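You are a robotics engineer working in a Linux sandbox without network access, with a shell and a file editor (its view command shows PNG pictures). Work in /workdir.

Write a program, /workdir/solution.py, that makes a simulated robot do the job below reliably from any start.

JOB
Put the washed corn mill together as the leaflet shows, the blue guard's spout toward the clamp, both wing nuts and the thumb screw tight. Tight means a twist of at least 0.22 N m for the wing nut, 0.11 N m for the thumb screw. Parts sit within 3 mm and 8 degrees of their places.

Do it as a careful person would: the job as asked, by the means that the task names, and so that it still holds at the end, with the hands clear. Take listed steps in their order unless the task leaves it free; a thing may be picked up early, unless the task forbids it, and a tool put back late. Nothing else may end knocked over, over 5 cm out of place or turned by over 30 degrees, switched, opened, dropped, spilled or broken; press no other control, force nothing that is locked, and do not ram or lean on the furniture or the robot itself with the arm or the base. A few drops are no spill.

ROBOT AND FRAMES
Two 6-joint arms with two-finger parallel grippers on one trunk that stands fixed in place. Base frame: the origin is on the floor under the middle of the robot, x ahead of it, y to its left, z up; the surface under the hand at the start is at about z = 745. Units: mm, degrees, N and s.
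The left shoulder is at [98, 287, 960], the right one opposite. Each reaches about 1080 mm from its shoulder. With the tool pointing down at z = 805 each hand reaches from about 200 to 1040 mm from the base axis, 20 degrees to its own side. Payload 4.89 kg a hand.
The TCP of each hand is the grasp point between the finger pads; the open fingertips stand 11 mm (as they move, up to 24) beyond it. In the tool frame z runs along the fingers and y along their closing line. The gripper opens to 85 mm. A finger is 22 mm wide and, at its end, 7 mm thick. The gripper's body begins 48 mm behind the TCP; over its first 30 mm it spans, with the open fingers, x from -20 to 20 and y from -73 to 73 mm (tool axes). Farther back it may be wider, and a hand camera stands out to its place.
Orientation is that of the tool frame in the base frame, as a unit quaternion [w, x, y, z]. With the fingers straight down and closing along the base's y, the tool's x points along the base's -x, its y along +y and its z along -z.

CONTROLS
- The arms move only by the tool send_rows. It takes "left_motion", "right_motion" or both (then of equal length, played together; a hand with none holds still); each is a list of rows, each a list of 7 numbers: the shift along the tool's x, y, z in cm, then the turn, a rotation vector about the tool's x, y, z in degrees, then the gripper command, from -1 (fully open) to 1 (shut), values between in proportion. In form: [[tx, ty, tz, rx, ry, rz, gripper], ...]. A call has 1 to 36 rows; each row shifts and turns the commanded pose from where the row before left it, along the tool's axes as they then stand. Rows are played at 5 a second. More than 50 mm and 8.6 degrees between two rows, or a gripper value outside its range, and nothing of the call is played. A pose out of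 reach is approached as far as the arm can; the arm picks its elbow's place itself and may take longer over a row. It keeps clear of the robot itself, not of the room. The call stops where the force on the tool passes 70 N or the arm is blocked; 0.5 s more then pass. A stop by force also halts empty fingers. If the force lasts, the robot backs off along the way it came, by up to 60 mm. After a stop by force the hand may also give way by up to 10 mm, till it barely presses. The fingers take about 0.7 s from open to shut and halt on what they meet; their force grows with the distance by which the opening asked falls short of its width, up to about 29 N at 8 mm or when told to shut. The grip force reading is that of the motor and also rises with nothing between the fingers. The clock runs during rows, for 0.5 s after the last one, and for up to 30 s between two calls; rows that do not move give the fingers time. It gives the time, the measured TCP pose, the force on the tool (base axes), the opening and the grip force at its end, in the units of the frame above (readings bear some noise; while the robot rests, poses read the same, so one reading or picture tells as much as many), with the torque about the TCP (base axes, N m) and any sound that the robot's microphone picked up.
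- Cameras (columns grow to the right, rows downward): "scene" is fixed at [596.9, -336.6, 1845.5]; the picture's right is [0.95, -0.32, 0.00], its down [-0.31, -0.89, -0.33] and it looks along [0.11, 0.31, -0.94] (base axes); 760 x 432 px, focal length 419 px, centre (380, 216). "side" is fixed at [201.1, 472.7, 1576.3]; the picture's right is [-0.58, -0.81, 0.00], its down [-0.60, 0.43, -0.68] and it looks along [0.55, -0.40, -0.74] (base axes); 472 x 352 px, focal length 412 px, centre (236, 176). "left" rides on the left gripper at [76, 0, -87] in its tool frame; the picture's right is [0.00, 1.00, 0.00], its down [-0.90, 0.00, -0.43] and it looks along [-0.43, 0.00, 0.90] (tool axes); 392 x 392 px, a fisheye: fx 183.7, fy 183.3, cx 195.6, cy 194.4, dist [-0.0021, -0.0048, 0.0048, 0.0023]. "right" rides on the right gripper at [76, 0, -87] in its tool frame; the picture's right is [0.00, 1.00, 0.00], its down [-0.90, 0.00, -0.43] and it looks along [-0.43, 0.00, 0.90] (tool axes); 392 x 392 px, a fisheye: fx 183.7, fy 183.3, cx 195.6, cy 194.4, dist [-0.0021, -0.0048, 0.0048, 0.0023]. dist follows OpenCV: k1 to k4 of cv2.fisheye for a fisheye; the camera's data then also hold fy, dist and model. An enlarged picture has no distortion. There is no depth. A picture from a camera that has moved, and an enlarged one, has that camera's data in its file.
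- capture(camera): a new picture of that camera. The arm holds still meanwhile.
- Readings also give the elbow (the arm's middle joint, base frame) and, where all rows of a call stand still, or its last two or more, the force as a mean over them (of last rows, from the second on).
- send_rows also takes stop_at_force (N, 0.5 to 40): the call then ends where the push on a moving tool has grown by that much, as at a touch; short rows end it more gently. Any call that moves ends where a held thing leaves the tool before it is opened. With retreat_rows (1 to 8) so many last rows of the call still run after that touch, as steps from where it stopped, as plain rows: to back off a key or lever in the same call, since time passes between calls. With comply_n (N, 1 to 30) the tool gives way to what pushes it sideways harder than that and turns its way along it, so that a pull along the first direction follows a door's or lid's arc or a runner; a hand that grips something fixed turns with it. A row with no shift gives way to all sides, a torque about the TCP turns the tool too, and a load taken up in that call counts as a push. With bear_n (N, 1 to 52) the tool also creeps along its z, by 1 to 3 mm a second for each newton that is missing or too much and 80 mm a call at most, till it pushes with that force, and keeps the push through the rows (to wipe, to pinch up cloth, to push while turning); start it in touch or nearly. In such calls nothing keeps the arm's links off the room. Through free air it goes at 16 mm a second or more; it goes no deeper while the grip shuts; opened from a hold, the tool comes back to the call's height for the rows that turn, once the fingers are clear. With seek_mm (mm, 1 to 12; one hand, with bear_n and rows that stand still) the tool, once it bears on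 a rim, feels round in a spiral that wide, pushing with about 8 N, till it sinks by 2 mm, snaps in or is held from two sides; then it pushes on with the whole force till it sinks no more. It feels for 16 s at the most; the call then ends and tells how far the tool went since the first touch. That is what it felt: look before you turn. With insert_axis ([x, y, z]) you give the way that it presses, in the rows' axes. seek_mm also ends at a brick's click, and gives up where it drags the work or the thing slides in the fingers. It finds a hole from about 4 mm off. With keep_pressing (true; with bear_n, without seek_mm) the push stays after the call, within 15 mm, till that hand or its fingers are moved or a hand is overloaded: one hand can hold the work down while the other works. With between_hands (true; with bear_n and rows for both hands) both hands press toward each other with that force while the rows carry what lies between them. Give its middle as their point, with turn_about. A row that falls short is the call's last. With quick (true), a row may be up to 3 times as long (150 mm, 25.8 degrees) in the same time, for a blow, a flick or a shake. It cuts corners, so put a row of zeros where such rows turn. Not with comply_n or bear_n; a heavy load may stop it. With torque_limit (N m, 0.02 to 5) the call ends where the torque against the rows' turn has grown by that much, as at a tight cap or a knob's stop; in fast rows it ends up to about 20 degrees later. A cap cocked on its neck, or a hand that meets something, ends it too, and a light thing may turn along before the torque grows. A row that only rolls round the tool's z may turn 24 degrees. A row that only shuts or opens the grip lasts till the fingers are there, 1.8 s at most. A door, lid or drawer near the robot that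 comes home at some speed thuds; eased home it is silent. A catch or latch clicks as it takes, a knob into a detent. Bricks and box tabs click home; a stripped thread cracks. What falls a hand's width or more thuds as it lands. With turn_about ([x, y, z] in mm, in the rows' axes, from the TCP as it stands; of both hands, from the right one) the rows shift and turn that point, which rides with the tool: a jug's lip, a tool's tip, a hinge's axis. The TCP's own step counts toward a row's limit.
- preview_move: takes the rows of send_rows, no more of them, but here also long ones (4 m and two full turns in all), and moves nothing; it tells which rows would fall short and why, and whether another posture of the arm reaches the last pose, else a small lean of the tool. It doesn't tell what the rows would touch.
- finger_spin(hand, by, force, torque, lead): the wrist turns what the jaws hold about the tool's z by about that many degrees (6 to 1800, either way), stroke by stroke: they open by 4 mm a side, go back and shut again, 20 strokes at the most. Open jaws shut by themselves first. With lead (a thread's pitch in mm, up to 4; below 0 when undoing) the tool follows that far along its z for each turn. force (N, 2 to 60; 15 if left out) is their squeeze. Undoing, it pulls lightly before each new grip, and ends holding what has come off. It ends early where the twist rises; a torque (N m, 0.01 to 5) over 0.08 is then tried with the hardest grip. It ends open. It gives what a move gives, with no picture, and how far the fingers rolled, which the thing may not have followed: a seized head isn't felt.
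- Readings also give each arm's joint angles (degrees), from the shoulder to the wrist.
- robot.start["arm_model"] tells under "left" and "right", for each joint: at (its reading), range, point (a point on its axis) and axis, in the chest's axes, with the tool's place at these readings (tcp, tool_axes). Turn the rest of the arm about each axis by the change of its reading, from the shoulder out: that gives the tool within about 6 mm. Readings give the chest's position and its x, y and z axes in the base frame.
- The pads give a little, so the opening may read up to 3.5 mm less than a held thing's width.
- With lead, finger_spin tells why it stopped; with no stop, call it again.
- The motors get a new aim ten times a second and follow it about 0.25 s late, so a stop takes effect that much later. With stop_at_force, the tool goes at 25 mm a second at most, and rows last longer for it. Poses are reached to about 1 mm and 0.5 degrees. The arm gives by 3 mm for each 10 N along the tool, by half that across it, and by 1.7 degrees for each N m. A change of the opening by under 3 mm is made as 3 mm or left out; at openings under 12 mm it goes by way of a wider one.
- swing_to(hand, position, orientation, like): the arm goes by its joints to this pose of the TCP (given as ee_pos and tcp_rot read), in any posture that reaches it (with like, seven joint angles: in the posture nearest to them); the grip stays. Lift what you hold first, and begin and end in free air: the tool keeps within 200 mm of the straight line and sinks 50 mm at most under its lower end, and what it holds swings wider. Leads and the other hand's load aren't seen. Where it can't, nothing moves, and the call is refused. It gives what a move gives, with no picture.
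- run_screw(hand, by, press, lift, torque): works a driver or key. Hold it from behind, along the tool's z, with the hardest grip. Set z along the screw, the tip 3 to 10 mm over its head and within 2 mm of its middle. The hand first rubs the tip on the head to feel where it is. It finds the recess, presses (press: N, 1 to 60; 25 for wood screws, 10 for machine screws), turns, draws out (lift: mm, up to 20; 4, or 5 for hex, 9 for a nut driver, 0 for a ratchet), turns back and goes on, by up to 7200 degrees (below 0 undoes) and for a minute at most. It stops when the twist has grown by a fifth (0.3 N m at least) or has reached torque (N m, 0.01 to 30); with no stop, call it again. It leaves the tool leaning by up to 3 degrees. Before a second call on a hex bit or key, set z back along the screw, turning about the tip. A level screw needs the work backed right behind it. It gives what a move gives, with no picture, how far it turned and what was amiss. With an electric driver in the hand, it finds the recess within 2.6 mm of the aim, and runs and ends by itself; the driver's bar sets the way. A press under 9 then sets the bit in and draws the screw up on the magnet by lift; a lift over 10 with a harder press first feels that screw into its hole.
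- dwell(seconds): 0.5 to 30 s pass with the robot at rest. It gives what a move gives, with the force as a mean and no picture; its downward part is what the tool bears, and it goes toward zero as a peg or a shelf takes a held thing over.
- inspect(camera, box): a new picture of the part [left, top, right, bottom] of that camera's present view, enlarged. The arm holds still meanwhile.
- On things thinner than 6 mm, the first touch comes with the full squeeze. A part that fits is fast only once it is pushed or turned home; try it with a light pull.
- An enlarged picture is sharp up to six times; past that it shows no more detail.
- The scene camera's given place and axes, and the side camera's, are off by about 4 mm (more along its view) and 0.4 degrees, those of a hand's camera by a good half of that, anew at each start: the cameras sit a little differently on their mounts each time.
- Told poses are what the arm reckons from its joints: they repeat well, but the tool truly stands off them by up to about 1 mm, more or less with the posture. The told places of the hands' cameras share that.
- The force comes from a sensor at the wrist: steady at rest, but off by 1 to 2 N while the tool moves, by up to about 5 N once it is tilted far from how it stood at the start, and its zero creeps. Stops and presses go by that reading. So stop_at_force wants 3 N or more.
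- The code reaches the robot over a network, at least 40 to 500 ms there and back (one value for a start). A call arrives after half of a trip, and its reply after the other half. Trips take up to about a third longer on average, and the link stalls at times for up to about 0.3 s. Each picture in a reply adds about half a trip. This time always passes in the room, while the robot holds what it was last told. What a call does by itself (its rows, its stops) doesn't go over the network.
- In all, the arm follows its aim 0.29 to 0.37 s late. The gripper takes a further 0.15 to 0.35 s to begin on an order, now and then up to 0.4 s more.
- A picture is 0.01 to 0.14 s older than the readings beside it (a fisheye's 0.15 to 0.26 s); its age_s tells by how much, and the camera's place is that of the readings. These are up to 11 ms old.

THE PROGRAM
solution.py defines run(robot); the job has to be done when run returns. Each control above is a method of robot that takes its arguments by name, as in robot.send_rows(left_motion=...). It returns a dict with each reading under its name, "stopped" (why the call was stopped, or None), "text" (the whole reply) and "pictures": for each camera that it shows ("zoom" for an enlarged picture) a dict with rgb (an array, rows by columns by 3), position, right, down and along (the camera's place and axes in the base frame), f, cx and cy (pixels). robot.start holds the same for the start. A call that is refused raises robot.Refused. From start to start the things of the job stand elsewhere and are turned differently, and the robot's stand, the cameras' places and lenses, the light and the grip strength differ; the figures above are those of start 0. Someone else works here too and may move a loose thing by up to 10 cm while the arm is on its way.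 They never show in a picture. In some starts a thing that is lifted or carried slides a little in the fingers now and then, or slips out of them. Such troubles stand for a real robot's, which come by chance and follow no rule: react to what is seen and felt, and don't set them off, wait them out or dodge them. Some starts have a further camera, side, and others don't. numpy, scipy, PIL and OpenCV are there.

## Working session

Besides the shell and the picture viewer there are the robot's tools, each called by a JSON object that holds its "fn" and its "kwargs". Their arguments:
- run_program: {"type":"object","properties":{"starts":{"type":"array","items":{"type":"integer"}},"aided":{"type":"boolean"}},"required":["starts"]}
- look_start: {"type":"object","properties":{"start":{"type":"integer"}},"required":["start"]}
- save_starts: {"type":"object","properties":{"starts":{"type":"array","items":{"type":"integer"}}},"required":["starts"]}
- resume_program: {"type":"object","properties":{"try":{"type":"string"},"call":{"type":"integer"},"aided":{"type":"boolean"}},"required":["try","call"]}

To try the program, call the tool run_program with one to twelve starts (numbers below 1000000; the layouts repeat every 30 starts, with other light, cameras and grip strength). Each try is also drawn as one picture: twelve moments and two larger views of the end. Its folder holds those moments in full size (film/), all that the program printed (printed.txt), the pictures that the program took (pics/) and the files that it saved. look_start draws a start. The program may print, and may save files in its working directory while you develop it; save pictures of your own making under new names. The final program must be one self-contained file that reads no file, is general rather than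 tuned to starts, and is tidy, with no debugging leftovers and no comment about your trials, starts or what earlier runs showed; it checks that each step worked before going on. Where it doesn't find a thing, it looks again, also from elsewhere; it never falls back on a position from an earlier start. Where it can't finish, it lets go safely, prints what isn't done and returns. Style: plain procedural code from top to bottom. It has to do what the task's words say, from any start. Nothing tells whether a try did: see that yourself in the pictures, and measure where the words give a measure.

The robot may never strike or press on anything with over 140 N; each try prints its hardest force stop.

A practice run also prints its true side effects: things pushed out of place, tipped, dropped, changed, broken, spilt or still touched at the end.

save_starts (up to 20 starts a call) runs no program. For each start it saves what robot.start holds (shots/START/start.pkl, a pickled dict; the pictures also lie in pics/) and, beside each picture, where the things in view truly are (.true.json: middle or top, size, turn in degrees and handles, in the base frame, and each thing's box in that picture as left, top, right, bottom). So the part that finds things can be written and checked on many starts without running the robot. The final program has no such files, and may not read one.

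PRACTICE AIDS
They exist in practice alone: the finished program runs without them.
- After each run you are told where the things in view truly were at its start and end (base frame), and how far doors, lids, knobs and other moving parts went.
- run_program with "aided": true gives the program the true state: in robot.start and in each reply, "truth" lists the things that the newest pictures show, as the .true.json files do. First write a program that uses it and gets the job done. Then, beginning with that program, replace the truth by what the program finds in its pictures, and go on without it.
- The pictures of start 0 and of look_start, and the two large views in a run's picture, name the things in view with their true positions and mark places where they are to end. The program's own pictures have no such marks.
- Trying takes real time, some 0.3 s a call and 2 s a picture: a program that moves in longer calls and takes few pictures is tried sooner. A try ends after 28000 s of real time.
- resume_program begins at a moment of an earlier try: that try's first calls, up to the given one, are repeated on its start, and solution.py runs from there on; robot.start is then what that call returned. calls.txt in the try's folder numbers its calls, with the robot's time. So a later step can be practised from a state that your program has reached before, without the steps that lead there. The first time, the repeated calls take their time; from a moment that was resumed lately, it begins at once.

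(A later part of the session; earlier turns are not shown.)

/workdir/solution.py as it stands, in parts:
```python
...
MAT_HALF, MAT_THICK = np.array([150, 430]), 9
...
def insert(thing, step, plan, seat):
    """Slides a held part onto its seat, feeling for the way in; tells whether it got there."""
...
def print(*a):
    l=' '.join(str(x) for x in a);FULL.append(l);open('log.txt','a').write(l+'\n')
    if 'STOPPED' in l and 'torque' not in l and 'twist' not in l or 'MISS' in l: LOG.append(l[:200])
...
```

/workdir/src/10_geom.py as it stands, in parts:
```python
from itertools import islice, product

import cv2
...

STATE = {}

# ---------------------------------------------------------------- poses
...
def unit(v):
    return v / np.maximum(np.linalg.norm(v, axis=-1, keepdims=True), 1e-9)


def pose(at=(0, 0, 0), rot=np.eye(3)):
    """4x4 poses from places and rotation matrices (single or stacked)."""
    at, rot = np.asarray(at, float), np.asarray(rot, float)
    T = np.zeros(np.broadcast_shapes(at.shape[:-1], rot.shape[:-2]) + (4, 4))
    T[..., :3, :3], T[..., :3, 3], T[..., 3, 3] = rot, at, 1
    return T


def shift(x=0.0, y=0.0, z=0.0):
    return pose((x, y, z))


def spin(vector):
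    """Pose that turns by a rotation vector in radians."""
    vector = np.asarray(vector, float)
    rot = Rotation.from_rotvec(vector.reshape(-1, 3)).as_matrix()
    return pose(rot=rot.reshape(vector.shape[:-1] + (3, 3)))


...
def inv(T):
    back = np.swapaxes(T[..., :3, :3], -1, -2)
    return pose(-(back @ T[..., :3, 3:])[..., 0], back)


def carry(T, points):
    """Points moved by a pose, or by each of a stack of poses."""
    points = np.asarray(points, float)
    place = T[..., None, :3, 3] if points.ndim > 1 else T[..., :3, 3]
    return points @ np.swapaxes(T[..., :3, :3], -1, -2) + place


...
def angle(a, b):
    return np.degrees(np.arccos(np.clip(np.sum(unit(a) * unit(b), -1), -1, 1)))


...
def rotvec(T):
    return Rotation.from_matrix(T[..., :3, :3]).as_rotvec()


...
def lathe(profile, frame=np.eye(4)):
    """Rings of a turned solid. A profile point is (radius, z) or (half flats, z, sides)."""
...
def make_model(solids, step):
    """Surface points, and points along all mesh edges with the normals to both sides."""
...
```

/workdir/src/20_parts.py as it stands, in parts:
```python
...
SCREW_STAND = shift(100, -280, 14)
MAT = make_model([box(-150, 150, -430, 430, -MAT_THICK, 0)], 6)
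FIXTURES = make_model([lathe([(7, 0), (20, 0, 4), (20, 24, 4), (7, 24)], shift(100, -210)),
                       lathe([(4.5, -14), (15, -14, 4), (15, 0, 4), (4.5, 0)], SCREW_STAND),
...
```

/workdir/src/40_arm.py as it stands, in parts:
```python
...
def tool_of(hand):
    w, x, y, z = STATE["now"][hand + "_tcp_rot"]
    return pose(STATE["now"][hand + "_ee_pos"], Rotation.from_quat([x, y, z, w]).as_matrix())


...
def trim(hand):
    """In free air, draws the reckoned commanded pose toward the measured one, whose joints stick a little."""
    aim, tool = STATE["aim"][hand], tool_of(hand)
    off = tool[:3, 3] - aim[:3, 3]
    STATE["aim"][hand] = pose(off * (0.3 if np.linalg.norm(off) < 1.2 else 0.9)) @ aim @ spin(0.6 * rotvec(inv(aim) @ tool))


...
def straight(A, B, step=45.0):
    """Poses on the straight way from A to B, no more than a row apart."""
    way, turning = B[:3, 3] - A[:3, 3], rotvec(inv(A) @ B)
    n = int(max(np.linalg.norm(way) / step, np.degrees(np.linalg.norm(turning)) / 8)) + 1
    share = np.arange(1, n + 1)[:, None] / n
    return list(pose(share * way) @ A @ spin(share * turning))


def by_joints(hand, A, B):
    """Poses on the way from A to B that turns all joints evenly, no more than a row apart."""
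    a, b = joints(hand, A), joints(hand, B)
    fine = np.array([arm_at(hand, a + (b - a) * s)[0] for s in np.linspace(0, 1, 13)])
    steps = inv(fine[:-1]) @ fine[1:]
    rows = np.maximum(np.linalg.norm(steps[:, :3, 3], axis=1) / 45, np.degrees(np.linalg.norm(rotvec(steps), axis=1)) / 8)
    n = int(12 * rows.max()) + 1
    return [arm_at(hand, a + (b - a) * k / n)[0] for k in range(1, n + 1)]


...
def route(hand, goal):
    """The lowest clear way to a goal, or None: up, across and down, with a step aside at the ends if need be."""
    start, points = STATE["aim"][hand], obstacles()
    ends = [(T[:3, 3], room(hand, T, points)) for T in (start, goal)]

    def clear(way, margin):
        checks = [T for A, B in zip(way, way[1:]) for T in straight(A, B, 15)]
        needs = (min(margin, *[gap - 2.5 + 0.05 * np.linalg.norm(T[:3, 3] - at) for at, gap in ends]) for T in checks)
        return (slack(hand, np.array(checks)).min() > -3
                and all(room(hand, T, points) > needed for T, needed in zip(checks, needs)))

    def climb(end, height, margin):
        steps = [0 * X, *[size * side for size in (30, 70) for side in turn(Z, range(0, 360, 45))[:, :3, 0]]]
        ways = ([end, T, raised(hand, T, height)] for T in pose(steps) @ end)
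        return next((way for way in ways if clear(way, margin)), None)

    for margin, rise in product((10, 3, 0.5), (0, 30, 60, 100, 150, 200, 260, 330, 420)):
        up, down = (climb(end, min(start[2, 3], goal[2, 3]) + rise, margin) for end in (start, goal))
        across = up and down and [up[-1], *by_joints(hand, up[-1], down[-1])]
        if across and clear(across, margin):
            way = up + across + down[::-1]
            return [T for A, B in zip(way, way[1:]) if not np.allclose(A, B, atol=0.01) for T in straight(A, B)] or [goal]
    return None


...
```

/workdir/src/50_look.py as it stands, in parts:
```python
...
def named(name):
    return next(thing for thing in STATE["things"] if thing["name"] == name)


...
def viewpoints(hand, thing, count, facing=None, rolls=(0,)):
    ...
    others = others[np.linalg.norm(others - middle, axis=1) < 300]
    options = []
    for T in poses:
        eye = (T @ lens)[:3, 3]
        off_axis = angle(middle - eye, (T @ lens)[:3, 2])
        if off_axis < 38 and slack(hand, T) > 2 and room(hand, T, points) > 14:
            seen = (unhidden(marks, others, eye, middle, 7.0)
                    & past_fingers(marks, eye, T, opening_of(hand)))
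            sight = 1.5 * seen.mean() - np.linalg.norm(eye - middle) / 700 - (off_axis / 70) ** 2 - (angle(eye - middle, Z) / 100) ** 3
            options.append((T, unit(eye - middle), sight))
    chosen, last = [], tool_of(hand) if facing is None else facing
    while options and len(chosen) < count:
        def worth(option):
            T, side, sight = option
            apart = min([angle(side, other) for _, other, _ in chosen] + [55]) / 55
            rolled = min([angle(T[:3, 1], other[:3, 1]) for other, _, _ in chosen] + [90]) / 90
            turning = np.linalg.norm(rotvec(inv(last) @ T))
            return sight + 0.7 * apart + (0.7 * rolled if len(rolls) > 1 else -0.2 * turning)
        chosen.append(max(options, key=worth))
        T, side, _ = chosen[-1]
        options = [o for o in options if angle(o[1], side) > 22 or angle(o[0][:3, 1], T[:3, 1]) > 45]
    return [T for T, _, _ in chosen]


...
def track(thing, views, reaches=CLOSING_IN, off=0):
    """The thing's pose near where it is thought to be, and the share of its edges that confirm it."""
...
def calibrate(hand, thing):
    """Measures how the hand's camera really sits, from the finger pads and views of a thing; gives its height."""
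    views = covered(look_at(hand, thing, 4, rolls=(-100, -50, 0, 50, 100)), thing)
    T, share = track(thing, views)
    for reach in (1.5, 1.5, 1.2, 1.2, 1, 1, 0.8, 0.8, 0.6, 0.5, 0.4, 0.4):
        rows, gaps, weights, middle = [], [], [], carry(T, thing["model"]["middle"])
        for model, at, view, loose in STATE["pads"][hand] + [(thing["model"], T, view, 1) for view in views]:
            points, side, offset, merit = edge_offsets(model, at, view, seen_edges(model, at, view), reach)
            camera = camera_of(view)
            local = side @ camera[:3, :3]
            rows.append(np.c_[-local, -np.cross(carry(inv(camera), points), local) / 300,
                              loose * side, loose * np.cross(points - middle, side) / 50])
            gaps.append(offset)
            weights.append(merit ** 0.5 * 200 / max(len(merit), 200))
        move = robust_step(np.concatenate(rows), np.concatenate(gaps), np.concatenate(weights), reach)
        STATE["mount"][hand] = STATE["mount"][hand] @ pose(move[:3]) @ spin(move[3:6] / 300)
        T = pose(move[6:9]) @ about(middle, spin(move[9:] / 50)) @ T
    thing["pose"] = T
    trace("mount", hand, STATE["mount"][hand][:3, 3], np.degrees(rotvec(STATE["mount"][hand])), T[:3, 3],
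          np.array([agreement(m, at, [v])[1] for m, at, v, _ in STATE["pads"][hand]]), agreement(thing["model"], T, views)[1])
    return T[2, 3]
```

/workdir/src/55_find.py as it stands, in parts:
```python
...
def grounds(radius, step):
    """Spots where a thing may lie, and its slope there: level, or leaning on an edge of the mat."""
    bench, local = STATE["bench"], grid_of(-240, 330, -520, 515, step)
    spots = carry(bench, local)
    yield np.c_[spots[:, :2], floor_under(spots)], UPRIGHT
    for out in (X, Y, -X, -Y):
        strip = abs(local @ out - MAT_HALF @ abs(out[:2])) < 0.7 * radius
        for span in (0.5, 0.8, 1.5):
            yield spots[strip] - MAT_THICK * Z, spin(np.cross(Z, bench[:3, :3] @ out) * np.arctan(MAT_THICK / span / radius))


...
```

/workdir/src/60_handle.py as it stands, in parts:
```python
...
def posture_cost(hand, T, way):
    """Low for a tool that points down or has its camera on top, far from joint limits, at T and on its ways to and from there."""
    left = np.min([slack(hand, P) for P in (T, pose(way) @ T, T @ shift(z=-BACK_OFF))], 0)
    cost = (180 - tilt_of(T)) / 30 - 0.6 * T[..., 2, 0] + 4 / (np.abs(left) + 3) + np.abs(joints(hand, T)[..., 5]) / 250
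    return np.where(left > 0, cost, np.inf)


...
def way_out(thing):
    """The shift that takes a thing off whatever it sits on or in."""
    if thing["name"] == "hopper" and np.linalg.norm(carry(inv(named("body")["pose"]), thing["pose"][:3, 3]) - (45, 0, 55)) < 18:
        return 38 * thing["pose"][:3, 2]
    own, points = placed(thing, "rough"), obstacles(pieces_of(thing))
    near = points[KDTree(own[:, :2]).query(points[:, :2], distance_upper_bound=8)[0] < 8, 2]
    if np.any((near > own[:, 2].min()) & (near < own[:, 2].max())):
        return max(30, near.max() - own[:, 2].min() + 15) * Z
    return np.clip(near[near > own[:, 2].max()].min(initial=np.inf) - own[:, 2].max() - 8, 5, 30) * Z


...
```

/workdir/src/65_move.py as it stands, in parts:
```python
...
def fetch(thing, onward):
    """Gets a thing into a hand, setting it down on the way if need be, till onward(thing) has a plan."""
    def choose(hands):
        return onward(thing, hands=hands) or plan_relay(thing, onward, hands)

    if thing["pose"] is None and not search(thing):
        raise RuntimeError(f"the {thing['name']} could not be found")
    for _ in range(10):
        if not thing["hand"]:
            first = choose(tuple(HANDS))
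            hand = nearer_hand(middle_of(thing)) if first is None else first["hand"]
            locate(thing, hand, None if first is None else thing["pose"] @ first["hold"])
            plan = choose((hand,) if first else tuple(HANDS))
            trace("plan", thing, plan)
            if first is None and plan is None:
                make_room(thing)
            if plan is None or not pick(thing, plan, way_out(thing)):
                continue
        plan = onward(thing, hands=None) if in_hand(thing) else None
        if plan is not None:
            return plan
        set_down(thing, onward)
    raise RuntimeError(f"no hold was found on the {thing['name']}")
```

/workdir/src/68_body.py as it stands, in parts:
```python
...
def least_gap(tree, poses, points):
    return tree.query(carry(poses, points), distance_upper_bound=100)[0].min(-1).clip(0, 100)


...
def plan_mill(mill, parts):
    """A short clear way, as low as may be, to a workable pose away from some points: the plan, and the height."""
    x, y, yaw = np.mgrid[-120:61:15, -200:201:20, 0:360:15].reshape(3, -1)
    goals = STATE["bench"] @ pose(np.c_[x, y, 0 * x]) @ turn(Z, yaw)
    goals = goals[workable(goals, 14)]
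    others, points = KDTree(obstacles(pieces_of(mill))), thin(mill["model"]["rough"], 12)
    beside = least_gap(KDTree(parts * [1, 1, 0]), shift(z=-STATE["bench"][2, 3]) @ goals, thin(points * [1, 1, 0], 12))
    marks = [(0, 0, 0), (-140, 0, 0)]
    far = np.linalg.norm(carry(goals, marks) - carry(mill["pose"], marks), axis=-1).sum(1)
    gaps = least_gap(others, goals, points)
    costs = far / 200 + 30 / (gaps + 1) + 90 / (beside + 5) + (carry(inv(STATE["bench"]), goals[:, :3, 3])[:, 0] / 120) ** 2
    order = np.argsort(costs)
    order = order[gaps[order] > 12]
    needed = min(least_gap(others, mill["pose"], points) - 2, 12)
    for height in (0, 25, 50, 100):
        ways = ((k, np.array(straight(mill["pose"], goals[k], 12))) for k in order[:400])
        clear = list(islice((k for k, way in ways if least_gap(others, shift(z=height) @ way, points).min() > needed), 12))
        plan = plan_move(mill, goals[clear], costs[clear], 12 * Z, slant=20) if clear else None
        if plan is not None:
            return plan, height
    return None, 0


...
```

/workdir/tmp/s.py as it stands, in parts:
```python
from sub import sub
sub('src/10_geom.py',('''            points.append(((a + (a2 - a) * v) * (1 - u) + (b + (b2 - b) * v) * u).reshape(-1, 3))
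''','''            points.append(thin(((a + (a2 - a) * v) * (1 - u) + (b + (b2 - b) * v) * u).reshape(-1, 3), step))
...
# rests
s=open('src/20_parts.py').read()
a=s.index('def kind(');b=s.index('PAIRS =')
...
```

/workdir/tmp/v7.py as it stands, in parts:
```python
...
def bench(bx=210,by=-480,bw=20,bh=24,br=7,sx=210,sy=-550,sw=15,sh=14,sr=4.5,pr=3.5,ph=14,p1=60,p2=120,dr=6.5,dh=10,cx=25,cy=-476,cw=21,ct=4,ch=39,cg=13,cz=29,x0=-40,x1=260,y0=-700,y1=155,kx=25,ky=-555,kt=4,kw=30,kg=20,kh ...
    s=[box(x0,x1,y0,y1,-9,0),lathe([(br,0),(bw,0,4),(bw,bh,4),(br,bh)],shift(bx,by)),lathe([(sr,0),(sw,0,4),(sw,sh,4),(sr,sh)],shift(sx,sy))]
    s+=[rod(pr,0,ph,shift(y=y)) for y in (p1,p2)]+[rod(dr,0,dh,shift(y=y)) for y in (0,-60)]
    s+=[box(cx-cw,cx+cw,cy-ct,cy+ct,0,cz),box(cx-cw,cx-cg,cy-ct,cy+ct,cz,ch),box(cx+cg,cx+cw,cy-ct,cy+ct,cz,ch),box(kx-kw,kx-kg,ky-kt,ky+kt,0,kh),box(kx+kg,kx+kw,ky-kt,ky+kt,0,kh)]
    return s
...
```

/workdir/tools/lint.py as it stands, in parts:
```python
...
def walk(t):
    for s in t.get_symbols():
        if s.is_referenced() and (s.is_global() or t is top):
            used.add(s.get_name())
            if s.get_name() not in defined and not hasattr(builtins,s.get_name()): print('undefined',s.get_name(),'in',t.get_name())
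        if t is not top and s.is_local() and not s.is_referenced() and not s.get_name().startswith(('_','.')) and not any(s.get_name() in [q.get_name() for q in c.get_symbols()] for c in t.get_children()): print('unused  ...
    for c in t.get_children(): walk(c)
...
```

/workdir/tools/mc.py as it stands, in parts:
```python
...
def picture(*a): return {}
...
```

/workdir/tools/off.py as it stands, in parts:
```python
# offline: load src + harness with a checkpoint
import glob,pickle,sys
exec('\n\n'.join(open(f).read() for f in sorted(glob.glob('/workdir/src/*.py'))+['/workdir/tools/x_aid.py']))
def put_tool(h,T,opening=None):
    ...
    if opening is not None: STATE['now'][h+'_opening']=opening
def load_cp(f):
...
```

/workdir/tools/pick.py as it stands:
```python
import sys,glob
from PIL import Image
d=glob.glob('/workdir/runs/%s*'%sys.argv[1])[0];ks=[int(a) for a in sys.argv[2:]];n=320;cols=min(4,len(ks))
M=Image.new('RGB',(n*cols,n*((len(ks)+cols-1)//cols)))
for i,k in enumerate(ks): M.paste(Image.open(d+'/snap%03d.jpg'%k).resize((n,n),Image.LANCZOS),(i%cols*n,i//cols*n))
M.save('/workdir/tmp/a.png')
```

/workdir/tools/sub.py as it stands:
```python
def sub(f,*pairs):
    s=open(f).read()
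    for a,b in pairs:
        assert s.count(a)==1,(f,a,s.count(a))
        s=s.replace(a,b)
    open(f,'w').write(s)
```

```bash
cd /workdir && grep -v stroke runs/042_start17/log.txt | sed 's/  */ /g; s/\[ /[/g; s/ \]/]/g' | cut -c1-200; ./py tools/pick.py 042 3 4 5 6 7 8 9 10 11 12 13 14
```

```text
1157.6 locate wing nut [881.97 235.82 753.99] yaw 174.7 tilt 22.0 moved [10.94 3.98 -0.31] [-21.6 -6.7 45.] share 0.07 2 snap 1
1169.9 locate wing nut [910.38 242.61 753.27] yaw -161.0 tilt 90.3 moved [-0.28 -0.13 -0.5] [1.7 -3.5 0.2] share 0.63 2 snap 3
1169.9 plan wing nut None
1175.0 locate wing nut [909.57 242.07 753.86] yaw -161.6 tilt 89.7 moved [-0.66 -0.49 0.71] [0.4 1. -0.9] share 0.64 2 snap 5
1175.0 plan wing nut None
1175.0 nudge wing nut [45.9 26.5 0.]
1209.2 locate wing nut [953. 262.94 753.45] yaw -161.3 tilt 95.3 moved [3.69 -1.96 -1.42] [-12. 16.1 3.8] share 0.14 2 snap 7
1224.9 locate wing nut [940.04 253.91 753.69] yaw 152.6 tilt 89.5 moved [0.96 0.49 -1.26] [2.1 -6.3 3.9] share 0.62 2 snap 9
1224.9 plan wing nut left pick [945.36 262.2 774.82] yaw 152.6 tilt 177.5 place [841. 157.38 777.46] yaw 137.2 tilt 120.8 wide 42 42 cost 21.5
1233.0 centre wing nut moved [0.36 0.16 0.05] [0. 0. 0.] share 0.53 1 snap 11
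 1237.7 shut off [-0.34 -0.17 -1.85] want 20.0 [946.0, 262.0, 776.7] F [1.2, -1.3, 4.6] M [0.06, 0.03, -0.01] open 9.9 | 
1251.2 locate wing nut [938.54 260.08 753.6] yaw 152.6 tilt 90.1 moved [-1.88 6.03 -0.23] [-0.4 0.5 0.1] share 0.66 2 snap 12
1251.2 plan wing nut left pick [944.04 268.55 774.64] yaw 152.7 tilt 177.3 place [841. 157.38 777.46] yaw 137.2 tilt 120.8 wide 42 42 cost 21.5
1260.8 centre wing nut moved [0.25 0.58 -0.01] [0. 0. 0.] share 0.56 1 snap 14
 1265.7 shut off [-0.06 0.12 -0.17] want 20.0 [944.4, 269.2, 774.8] F [0.4, -0.4, 0.1] M [0.06, 0.04, 0.0] open 18.0 | 
1265.7 held [-0.33 1.19 0.] [0.03 -0. -0.6] shown [0.64 -0.05 -0.63] [0.52 1.65 -0.28] 0.72
1267.1 plan wing nut left pick [944.2 269.2 804.4] yaw 152.8 tilt 177.4 place [840.37 156.93 776.51] yaw 136.9 tilt 120.8 wide 85 42 cost 15.3
1277.4 plan wing nut None
1286.2 locate wing nut [857.14 177.37 763.68] yaw 144.2 tilt 27.9 moved [5.29 8.46 1.43] [27.8 -1.9 -8.6] share 0.23 2 snap 16
1295.6 locate wing nut [858.96 177.68 767.41] yaw 129.0 tilt 122.4 moved [-0.67 0.12 1.67] [1.4 -2. 0.7] share 0.65 2 snap 18
1295.6 plan wing nut left pick [869.69 186.17 779.06] yaw -140.7 tilt 177.6 place [796.99 65.61 778.63] yaw 120.0 tilt 178.0 wide 62 62 cost 33.7
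1301.9 centre wing nut moved [-0.02 -0.89 -0.11] [0. 0. 0.] share 0.63 1 snap 20
 1306.9 shut off [0.37 0.01 2.07] want 39.6 [869.3, 185.0, 776.9] F [0.0, -0.3, 2.5] M [0.1, 0.03, 0.0] open 39.3 | 
1306.9 held [-0.25 0.07 0.] [-0.23 -0.05 0.29] shown [0.89 -0.05 -1.4] [0.17 -0.37 0.11] 0.65
1308.3 plan wing nut left pick [869.5 185.3 806.1] yaw -140.5 tilt 177.7 place [796.66 66.22 776.58] yaw 120.3 tilt 178.0 wide 85 62 cost 31.7
1319.8 plan wing nut None
1334.7 locate wing nut [789.83 77.86 767.36] yaw 29.4 tilt 122.2 moved [0.01 0.32 0.69] [0.1 0.3 -0.5] share 0.71 2 snap 22
1334.7 plan wing nut right pick [798.77 62.69 779.72] yaw -60.4 tilt 147.8 place [667.18 -205.97 899.51] yaw 93.6 tilt 90.0 wide 62 62 cost 9.9
1338.2 centre wing nut moved [-0.63 0.62 0.56] [0. 0. 0.] share 0.72 1 snap 24
 1343.2 shut off [1.07 -0.4 0.84] want 39.6 [798.7, 63.1, 779.0] F [-2.6, -0.6, 2.4] M [0.15, -0.28, -0.19] open 39.3 | 
1343.2 held [0.37 0.14 0.] [1.28 -0.01 -0.57] shown [1.33 -0.12 -1.81] [0.25 1.07 0.67] 0.73
1352.4 centre body moved [-0.51 -0.81 -0.2] [0. 0. 0.] share 0.75 1 snap 26
 1357.7 probe 0 height 5.2 [666.0, -206.6, 905.2] F [-3.1, -2.7, 2.7] M [-0.31, -0.23, -0.63] open 39.3 | 
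 1362.2 probe 1 height -1.5 [665.3, -204.9, 898.5] F [-1.1, -0.9, 2.6] M [-0.36, -0.2, -0.48] open 39.3 | 
1372.8 mill [-0.58 0.35 0.] [0. 0. -0.3] 303 0.44
1372.8 check wing nut off [0.57 0.7 -2.23] yaw 0.9 tilt 0.0 share 0.57 2 snap 27
1379.3 centre wing nut moved [-0.35 -0.82 -0.16] [0. 0. 0.] share 0.73 1 snap 29
 call 856 STOPPED stopped in row 13 (right hand): the torque grew by the amount asked; the commanded pose is now the measured one
 call 868 STOPPED stopped in row 4 (right hand): the torque grew by the amount asked; the commanded pose is now the measured one
1516.1 tight 12 13 [0. -0.02 0.16 0.19 0.22 0.17 0.17 0.14 0.09 0.05 0.01 -0.02 -0.11 0.26 0.26 0.35 0.37] -0.03
1524.5 mill [-0.11 -1.47 0.] [0. 0. -0.1] 796 0.50
1524.5 check wing nut off [0.09 -0.28 0.22] yaw 26.6 tilt 0.0 share 0.66 2 snap 30
1524.5 FITTED 12 wing nut
```

View /workdir/tmp/a.png

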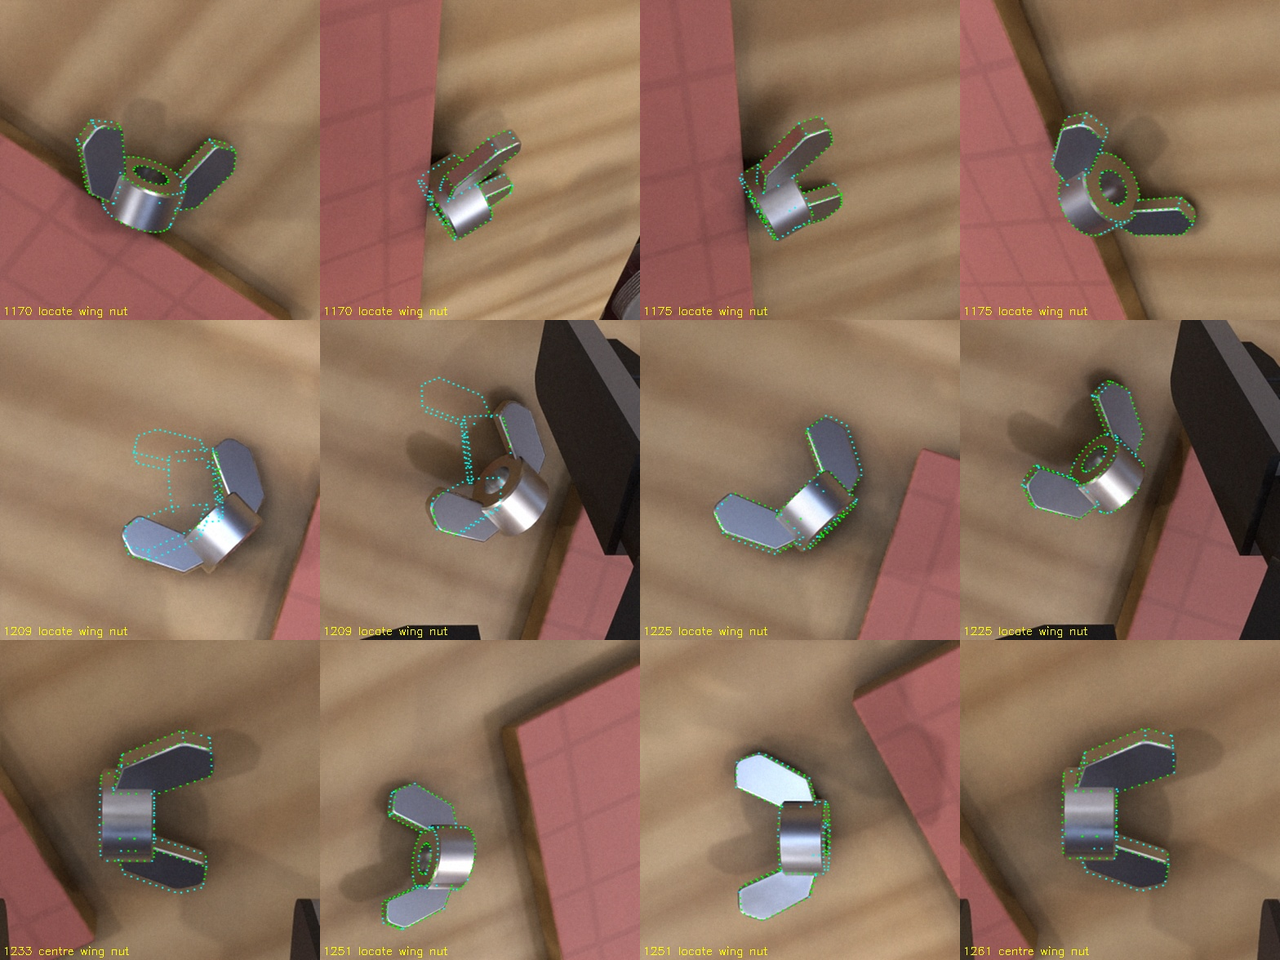

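```bash
cd /workdir && cat tools/lint.py; grep -n "trace(" -A1 src/*.py | grep -v "^--" | cut -c1-170; awk 'length>120{print FILENAME":"FNR": "length}' src/*.py
```

```text
import sys,symtable,builtins,ast
f=sys.argv[1] if len(sys.argv)>1 else 'solution.py'
src=open(f).read();top=symtable.symtable(src,f,'exec')
defined={s.get_name() for s in top.get_symbols() if s.is_assigned() or s.is_imported() or s.is_namespace()}
used=set()
def walk(t):
    for s in t.get_symbols():
        if s.is_referenced() and (s.is_global() or t is top):
            used.add(s.get_name())
            if s.get_name() not in defined and not hasattr(builtins,s.get_name()): print('undefined',s.get_name(),'in',t.get_name())
        if t is not top and s.is_local() and not s.is_referenced() and not s.get_name().startswith(('_','.')) and not any(s.get_name() in [q.get_name() for q in c.get_symbols()] for c in t.get_children()): print('unused local',s.get_name(),'in',t.get_name())
    for c in t.get_children(): walk(c)
walk(top)
print('unused globals',sorted(defined-used))
print('long lines',[i+1 for i,l in enumerate(src.split('\n')) if len(l)>125][:30])
src/50_look.py:142:    trace("centre", thing, views, T, agreement(model, T, views)[1])
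src/50_look.py-143-    if agreement(model, T, views)[1] < 0.8 * SEEN:
src/50_look.py:225:    trace("mount", hand, STATE["mount"][hand][:3, 3], np.degrees(rotvec(STATE["mount"][hand])), T[:3, 3],
src/50_look.py-226-          np.array([agreement(m, at, [v])[1] for m, at, v, _ in STATE["pads"][hand]]), agreement(thing["model"], T, views)[1])
src/55_find.py:159:            trace("merit", thing, T, score, share, aloft)
src/55_find.py-160-            if -MAT_THICK - 4 - model["radius"] / 6 < aloft < 16:
src/55_find.py:186:    trace("furniture", scores.max())
src/55_find.py-187-    return refine(model, pose(spots[j]) @ attitudes[i], views, (10, 8, 6, 4, 3, 3, 2), SLIDING)
src/55_find.py:214:    trace("overview", views)
src/55_find.py-215-
src/55_find.py:226:    trace("scanned", views)
src/55_find.py-227-    missed = [thing for thing in STATE["things"][1:] if not find(thing, views)]
src/65_move.py:77:        trace("option", thing, T, length, share)
src/65_move.py-78-    return max(found, key=lambda option: option[0])[1:]
src/65_move.py:86:        trace("locate", thing, views, T, share)
src/65_move.py-87-        if len(views) > 1 and share > max(0.47 - 0.05 * attempt, SEEN):
src/65_move.py:116:        trace("held", thing, views, T, shown, thing["share"])
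src/65_move.py-117-        thing.update(pose=T, grip=inv(tool) @ T, shown=inv(tool) @ shown)
src/65_move.py:134:    trace("slid", thing, views, before, T, share, slid)
src/65_move.py-135-    sure = share > max(0.62 * thing["share"], SEEN)
src/65_move.py:165:        trace("shut", hand, off, plan["width"])
src/65_move.py-166-        if -4.5 < opening_of(hand) - plan["width"] < 6 and opening_of(hand) > SHUT:
src/65_move.py:195:        trace("plan", thing, plan)
src/65_move.py-196-        if plan:
src/65_move.py:234:    trace("nudge", thing["name"], plan and plan[2][:3, 3] - plan[1][:3, 3])
src/65_move.py-235-    if plan is not None:
src/65_move.py:259:            trace("plan", thing, plan)
src/65_move.py-260-            if first is None and plan is None:
src/68_body.py:76:    trace("plan", body, plan)
src/68_body.py-77-    if plan is not None:
src/70_steps.py:50:        trace("probe", hand, k, height)
src/70_steps.py-51-        if not thing["hand"] or height < enough:
src/70_steps.py:68:    trace("mill", body, T, length, share)
src/70_steps.py-69-    if length > 150 and share > PLAIN:
src/70_steps.py:79:    trace("check", part, views, T, share, inv(seat) @ T)
src/70_steps.py-80-    if share < PLAIN:
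src/75_threads.py:22:            trace("missed", opening_of(hand))
src/75_threads.py-23-            return False
src/75_threads.py:38:                trace("tight", stroke, strokes, np.array(twists), np.median(idle))
src/75_threads.py-39-                return True
src/75_threads.py:40:        trace("stroke", hand, stroke, twists)
src/75_threads.py-41-        set_fingers(hand, thread["wide"])
src/40_arm.py:172: 124
src/40_arm.py:199: 122
src/40_arm.py:237: 122
src/50_look.py:72: 135
src/50_look.py:226: 126
src/55_find.py:118: 125
src/60_handle.py:34: 130
src/60_handle.py:56: 128
src/68_body.py:59: 124
src/68_body.py:65: 123
```

```bash
cd /workdir && ./py - <<'E'
import sys; sys.path.insert(0,'tools')
from sub import sub
sub('src/10_geom.py',
('''from itertools import islice, product
''','''"""Puts the corn mill together as its leaflet shows.

The hand cameras find each part by fitting a model of its edges to pictures. For each step of the
leaflet a grasp is planned, the part is slid onto its seat by sight and touch, and a further look makes
sure that it is there. The wing nuts and the thumb screw are then turned till the wrist feels them tight.
Lengths are in mm and angles in degrees; a pose is a 4x4 matrix, in the base frame unless said otherwise.
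"""
from itertools import islice, product
'''),
('''STATE = {}
''','''STATE = {}  # the robot, its last readings, and what is known of the bench and the things on it
'''))
sub('src/40_arm.py',
('''    STATE["aim"][hand] = pose(off * (0.3 if np.linalg.norm(off) < 1.2 else 0.9)) @ aim @ spin(0.6 * rotvec(inv(aim) @ tool))
''','''    share = 0.3 if np.linalg.norm(off) < 1.2 else 0.9
    STATE["aim"][hand] = pose(share * off) @ aim @ spin(0.6 * rotvec(inv(aim) @ tool))
'''),
('''    rows = np.maximum(np.linalg.norm(steps[:, :3, 3], axis=1) / 45, np.degrees(np.linalg.norm(rotvec(steps), axis=1)) / 8)
    n = int(12 * rows.max()) + 1
''','''    shifts, turns = np.linalg.norm(steps[:, :3, 3], axis=1), np.degrees(np.linalg.norm(rotvec(steps), axis=1))
    n = int(12 * max(shifts.max() / 45, turns.max() / 8)) + 1
'''),
('''            return [T for A, B in zip(way, way[1:]) if not np.allclose(A, B, atol=0.01) for T in straight(A, B)] or [goal]
''','''            legs = [(A, B) for A, B in zip(way, way[1:]) if not np.allclose(A, B, atol=0.01)]
            return [T for A, B in legs for T in straight(A, B)] or [goal]
'''))
sub('src/50_look.py',
('''            sight = 1.5 * seen.mean() - np.linalg.norm(eye - middle) / 700 - (off_axis / 70) ** 2 - (angle(eye - middle, Z) / 100) ** 3
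            options.append((T, unit(eye - middle), sight))
    chosen, last = [], tool_of(hand) if facing is None else facing
    while options and len(chosen) < count:
        def worth(option):
            T, side, sight = option
            apart = min([angle(side, other) for _, other, _ in chosen] + [55]) / 55
            rolled = min([angle(T[:3, 1], other[:3, 1]) for other, _, _ in chosen] + [90]) / 90
            turning = np.linalg.norm(rotvec(inv(last) @ T))
            return sight + 0.7 * apart + (0.7 * rolled if len(rolls) > 1 else -0.2 * turning)
        chosen.append(max(options, key=worth))
''','''            cost = np.linalg.norm(eye - middle) / 700 + (off_axis / 70) ** 2 + (angle(eye - middle, Z) / 100) ** 3
            options.append((T, unit(eye - middle), 1.5 * seen.mean() - cost))
    chosen, last = [], tool_of(hand) if facing is None else facing

    def worth(option):
        T, side, merit = option
        apart = min([angle(side, other) for _, other, _ in chosen] + [55]) / 55
        rolled = min([angle(T[:3, 1], other[:3, 1]) for other, _, _ in chosen] + [90]) / 90
        turning = np.linalg.norm(rotvec(inv(last) @ T))
        return merit + 0.7 * apart + (0.7 * rolled if len(rolls) > 1 else -0.2 * turning)

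    while options and len(chosen) < count:
        chosen.append(max(options, key=worth))
'''))
sub('src/55_find.py',
('''        for span in (0.5, 0.8, 1.5):
            yield spots[strip] - MAT_THICK * Z, spin(np.cross(Z, bench[:3, :3] @ out) * np.arctan(MAT_THICK / span / radius))
''','''        edge = np.cross(Z, bench[:3, :3] @ out)
        for span in (0.5, 0.8, 1.5):
            yield spots[strip] - MAT_THICK * Z, spin(edge * np.arctan(MAT_THICK / span / radius))
'''))
sub('src/60_handle.py',
('''    """Low for a tool that points down or has its camera on top, far from joint limits, at T and on its ways to and from there."""''',
'''    """Low for a tool that points down or has its camera on top, and is far from joint limits in and around T."""'''),
('''    if thing["name"] == "hopper" and np.linalg.norm(carry(inv(named("body")["pose"]), thing["pose"][:3, 3]) - (45, 0, 55)) < 18:
''','''    socket = carry(named("body")["pose"], (45, 0, 55))
    if thing["name"] == "hopper" and np.linalg.norm(thing["pose"][:3, 3] - socket) < 18:
'''))
sub('src/68_body.py',
('''    costs = far / 200 + 30 / (gaps + 1) + 90 / (beside + 5) + (carry(inv(STATE["bench"]), goals[:, :3, 3])[:, 0] / 120) ** 2
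''','''    off_middle = carry(inv(STATE["bench"]), goals[:, :3, 3])[:, 0]
    costs = far / 200 + 30 / (gaps + 1) + 90 / (beside + 5) + (off_middle / 120) ** 2
'''),
('''        ways = ((k, np.array(straight(mill["pose"], goals[k], 12))) for k in order[:400])
        clear = list(islice((k for k, way in ways if least_gap(others, shift(z=height) @ way, points).min() > needed), 12))
''','''        ways = ((k, shift(z=height) @ straight(mill["pose"], goals[k], 12)) for k in order[:400])
        clear = list(islice((k for k, way in ways if least_gap(others, way, points).min() > needed), 12))
'''))
sub('src/65_move.py',('''    for _ in range(10):
        if not thing["hand"]:''','''    for _ in range(16):
        if not thing["hand"]:'''))
open('tools/final.py','w').write('''# builds the final solution.py: src without the trace statements
import ast,glob,re
src='\\n\\n'.join(open(f).read() for f in sorted(glob.glob('/workdir/src/*.py')))
drop=set()
for n in ast.walk(ast.parse(src)):
    if isinstance(n,ast.Expr) and isinstance(n.value,ast.Call) and getattr(n.value.func,'id','')=='trace': drop|=set(range(n.lineno,n.end_lineno+1))
out='\\n'.join(l for i,l in enumerate(src.split('\\n'),1) if i not in drop)
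out=re.sub(r'\\n{4,}','\\n\\n\\n',out).rstrip('\\n')+'\\n'
ast.parse(out);open('/workdir/solution.py','w').write(out);print(len(out.split('\\n')),'lines')
''')
E
./py tools/final.py && ./py tools/lint.py; awk 'length>120{print FILENAME":"FNR": "length}' solution.py; ./py - <<'E'
import ast
t=ast.parse(open('/workdir/solution.py').read())
print([(n.name,n.end_lineno-n.lineno) for n in t.body if isinstance(n,ast.FunctionDef) and not ast.get_docstring(n)])
E
```

```text
2006 lines
unused local normal in make_model
unused local wing in wing_nut_solids
unused local edges in edge_distances
unused local across in edge_distances
unused local grid in edge_offsets
unused local skip in obstacles
unused local a in by_joints
unused local b in by_joints
unused local T in genexpr
unused local thing in covered
unused local near in covered
unused local side in worth
unused local here in look_at
unused local in_sight in sight
unused local share in calibrate
unused local points in mat_colour
unused local point in grasps
unused local tree in free_rests
unused local pads in in_hand
unused local thing in lambda
unused local hands in lambda
unused local A in plan_nudge
unused local middle in seated
unused globals ['run']
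long lines []
[('unit', 1), ('shift', 1), ('turn', 1), ('inv', 2), ('angle', 1), ('heading', 1), ('wrap', 1), ('rotvec', 1), ('rod', 1), ('box', 1), ('auger_solids', 4), ('ring_burr_solids', 2), ('yoke_solids', 5), ('wing_nut_solids', 2), ('thumb_screw_solids', 3), ('hopper_solids', 2), ('tipped', 1), ('make_view', 5), ('project', 4), ('in_picture', 2), ('values_at', 2), ('about_middle', 1), ('shoulder', 1), ('nearer_hand', 1), ('tool_of', 2), ('opening_of', 1), ('placed', 1), ('held_by', 1), ('lose', 2), ('rest', 1), ('set_fingers', 4), ('glide', 1), ('park', 4), ('named', 1), ('middle_of', 1), ('pieces_of', 1), ('tilt_of', 1), ('chroma', 1), ('mat_colour', 3), ('least_gap', 1), ('locate_mill', 3), ('seat_of', 1), ('twist_of', 1), ('begin', 11), ('do_step', 6), ('run', 10)]
```

```bash
cd /workdir && ./py - <<'E'
import glob,re,sys
sys.path.insert(0,'tools')
from sub import sub
D={'turn':'Pose that turns about an axis; a stack of them for several angles.',
'heading':'The direction of a vector as seen from above.',
'rod':'Rings of a cylinder or tube.',
'tipped':'Attitudes of a part that is tipped by these angles.',
'make_view':'A picture with its camera\'s data, made ready for finding edges.',
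'project':'The pixels at which points show in a picture.',
'values_at':'What an image holds at some pixels.',
'about_middle':'Poses for small moves (shift, rotation vector) about a model\'s middle.',
'tool_of':'The measured pose of a hand\'s tool.',
'placed':'Points on a thing\'s surface where it now is; density is "hull" or "rough".',
'lose':'Notes that a thing has slipped out of the fingers.',
'rest':'Holds a hand still for some rows, in which its fingers take up their command.',
'glide':'Moves the tool straight to a goal; tells whether it got there.',
'park':'Takes a hand off the bench, to its own side.',
'pieces_of':'The known things that make up a thing, or that it is a patch of.',
'tilt_of':'The angle between a pose\'s z axis and the vertical.',
'chroma':'A picture\'s colours, in the terms of the palette.',
'mat_colour':'The mat\'s colour in some pictures.',
'least_gap':'For each pose, how near (up to 100) the points come to those of the tree.',
'locate_mill':'Measures anew where the mill stands.',
'twist_of':'The torque on a wrist about the vertical; above 0 where a thread resists.',
'begin':'Sets up what is known before anything has been seen: only that a bench stands ahead.',
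'do_step':'Does one step of the leaflet.',
'run':'Does the job, or as much of it as can be done.'}
done=set()
for f in sorted(glob.glob('src/*.py')):
    s=open(f).read()
    for k,d in D.items():
        s,n=re.subn(r'(?m)^(def %s\(.*\):\n)(?!    """)'%k,lambda m:m[1]+'    """%s"""\n'%d,s)
        if n: done.add(k)
    open(f,'w').write(s)
print(set(D)-done)
sub('src/50_look.py',('''    T, share = track(thing, views)
    for reach in (1.5,''','''    T = track(thing, views)[0]
    for reach in (1.5,'''))
E
./py tools/final.py; ./py - <<'E'
import ast
t=ast.parse(open('/workdir/solution.py').read())
for f in ast.walk(t):
    if isinstance(f,ast.FunctionDef):
        st={n.id for n in ast.walk(f) if isinstance(n,ast.Name) and isinstance(n.ctx,ast.Store)}|{a.arg for a in f.args.args}
        ld={n.id for n in ast.walk(f) if isinstance(n,ast.Name) and isinstance(n.ctx,ast.Load)}
        if st-ld-{'_'}: print(f.name,st-ld-{'_'})
E
grep -n "SCREW_STAND\|TABLE_TOP\|PITCH\b" solution.py | head; cat tools/mc.py | head -60
```

```text
set()
2030 lines
330:PITCH = 1.25
342:TABLE_TOP = 745
343:SCREW_STAND = shift(100, -280, 14)
346:                       lathe([(4.5, -14), (15, -14, 4), (15, 0, 4), (4.5, 0)], SCREW_STAND),
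1932:                free = roll(hand, left, 23, PITCH / 2 + 1, torque_limit=0.15)
1934:                free = roll(hand, left, 6, PITCH / 2, torque_limit=0.13)
1960:            tight = run_down(hand, thread, max(int(2 * rise / PITCH), 0))
1994:    ahead = shift(850, 0, TABLE_TOP + MAT_THICK)
# planning Monte Carlo with perfect perception: mc.py seed0 seed1 [near]
import sys,time,io
exec(open('/workdir/tools/off.py').read())
real_print=print;LOGS=[]
class Bot:
    Refused=ZeroDivisionError;width=0
    def send_rows(s,**k):
        r=dict(STATE['now'],stopped=None)
        for h in HANDS:
            if h+'_motion' in k:
                T=tool_of(h)
                for row in k[h+'_motion']:
                    assert np.linalg.norm(row[:3])<=5 and (np.linalg.norm(row[3:6])<=8.6 or (np.linalg.norm(row[:5])<1e-3 and abs(row[5])<=24)),row
                    T=T@pose(np.array(row[:3])*10)@spin(np.radians(row[3:6]));r['time']+=.2
                x,y,z,w=Rotation.from_matrix(T[:3,:3]).as_quat();r[h+'_tcp_rot']=[w,x,y,z];r[h+'_ee_pos']=list(T[:3,3]);r[h+'_opening']=42.6*(1-row[6]) if row[6]<1 else s.width
        r['time']+=.7;return r
def trace(tag,*a):
    if tag=='plan':
        th,p=a;LOGS.append(('MILL' if th['name']=='body' else 'plan')+' %s'%(p and '%s pick %.0f(%.0f) place %.0f w %.0f cost %.1f'%(p['hand'],180-tilt_of(th['pose']@p['hold']),(th['pose']@p['hold'])[2,0]*10,180-tilt_of(p['goal']@p['hold']),p['width'],p['cost'])))
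    if tag=='nudge':
        LOGS.append('NUDGE %s'%(a[1] if a[1] is None else a[1].round()))
        if a[1] is None: raise RuntimeError('no plan')
def picture(*a): return {}
def recognise(t,v): return t['pose'],.7
def grounded(t,T,v): return T
def centre(*a): return True
def in_hand(t): return True
def search(t): LOGS.append('SEARCH');return True
def run_down(*a): return True
def seated(thing,seat,hand):
    body=named('body');thing.update(pose=body['pose']@seat,seat=None)
    part=patch(thing,(0,0,112),28) if thing['name']=='auger' else dict(thing,pieces=[thing])
    if len(look_at(hand,part,2,tool_of(hand),spare=55))<2: LOGS.append('FEWVIEWS');return False
    thing['seat']=seat;return True
_pick,_route=pick,route
def pick(t,p,l): STATE['robot'].width=p['width'];return _pick(t,p,l)
def route(h,g):
    w=_route(h,g)
    if w is None: LOGS.append('NOROUTE')
    return w
LIES={'auger':[(.25,UPRIGHT),(.75,turn(Y,90)@turn(Z,42))],'sleeve':[(.6,UPRIGHT),(.4,turn(X,90))],'thumb screw':[(1,turn(X,104))],'yoke':[(.85,UPRIGHT),(.15,turn(Y,95))],
 'wing nut':[(.7,UPRIGHT),(.25,turn(X,122)),(.05,turn(X,180))],'cup':[(.8,UPRIGHT),(.2,turn(X,180))],'hopper':[(1,turn(X,72))]}
def scatter(thing,rng,near=False):
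    L=LIES.get(thing['name'],[(1,UPRIGHT)]);R=L[rng.choice(len(L),p=[p for p,_ in L])][1];m=thing['model'];tree=KDTree(obstacles([thing]))
    while True:
        T=turn(Z,rng.uniform(0,360))@R@pose(-m['middle']);T=shift(z=-carry(T,m['hull'])[:,2].min())@T
        p=carry(STATE['bench'],(rng.uniform(-190,200),rng.uniform(-440,450),0))
        if near: p=carry(named('body')['pose'],(rng.uniform(-140,100),rng.uniform(-110,110),0))
        if p[0]>1058: continue
        T=pose((p[0],p[1],0))@T;P=carry(T,m['rough']);f=floor_under(P[P[:,2]<9])
        if np.ptp(f)>0 : continue
        T=shift(z=f[0])@T
        d=tree.query(carry(T,m['rough']))[0].min()
        if d>(3 if near else 15) and (thing['name']!='body' or f[0]>750): thing['pose']=T;return
CPS=sorted(glob.glob('/workdir/runs/03[5-9]*/cp_survey.pkl')+glob.glob('/workdir/runs/0[4-9]*/cp_survey.pkl'))
def setup(seed,near):
    rng=np.random.default_rng(seed);load_cp(CPS[seed%len(CPS)] if seed<1000 else 'runs/037_start7/cp_survey.pkl');STATE['robot']=Bot()
    STATE['fisheye']=None
    for t in STATE['things']:
        if t['name'] not in('body','hopper','washer'): t['pose']=None
```

```bash
cd /workdir && sed -i 's/^SCREW_STAND = shift(100, -280, 14)\n//' src/20_parts.py && ./py - <<'E'
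import sys; sys.path.insert(0,'tools')
from sub import sub
sub('src/20_parts.py',('SCREW_STAND = shift(100, -280, 14)\n',''),
('lathe([(4.5, -14), (15, -14, 4), (15, 0, 4), (4.5, 0)], SCREW_STAND)','lathe([(4.5, 0), (15, 0, 4), (15, 14, 4), (4.5, 14)], shift(100, -280))'),
('''FIXTURES = make_model(''','''# The stands and pegs on the mat, the tray beside it and the leaflet are only there to be kept clear of.
FIXTURES = make_model('''))
E
timeout 560 ./py tools/mc.py 0 3 0 2>&1 | cut -c1-220 | tail -12; ./py tools/build.py tools/x_aid.py tools/x_run.py; ./py tools/lint.py | grep -v "unused local"
```

```text
seed 0 done 49s
1 6 cup [ -44. -158.    6.] 180  | left pick 45(-7) place 45 w 25 cost 25.2 ; left pick 45(-7) place 45 w 25 cost 21.6 ; None ; left pick 60(9) place 30 w 25 cost 5.1 58s
1 12 wing nut [168. 296.  -2.] 122  | None ; NUDGE [26. 46.  0.] ; left pick 32(-5) place 58 w 40 cost 11.7 ; left pick 32(-5) place 58 w 40 cost 6.8 ; None ; left pick 0(-0) place 0 w 17 cost 0.9 4s
1 13 wing nut [ 134. -384.    7.] 122  | right pick 2(0) place 2 w 40 cost 72.4 ; right pick 2(0) place 2 w 40 cost 70.5 ; None ; right pick 32(-5) place 58 w 40 cost 12.0 ; right pick 32(-5) place 58 w 40 cost 6.7 ; Non
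seed 1 done 109s
2 13 wing nut [193. -43.  -2.] 122 FAIL no hold was found on the wing nut | None ; NUDGE [  0. -53.   0.] ; None ; NUDGE [  0. -53.   0.] ; None ; NUDGE [  0. -53.   0.] ; None ; NUDGE [-26.  46.   0.] ; None 10s
2 14 thumb screw [ 186. -238.   -1.] 104  | right pick 15(0) place 15 w 7 cost 30.9 ; right pick 15(0) place 15 w 7 cost 26.8 ; None ; right pick 29(-5) place 75 w 31 cost 8.1 13s
seed 2 done 71s
undefined SAVED in restore
unused globals ['begin_aided', 'get', 'run', 'txt']
long lines [1059, 2059, 2062, 2064, 2066, 2070, 2076, 2079, 2081, 2087, 2089, 2095, 2103, 2116, 2134, 2145, 2173]
```

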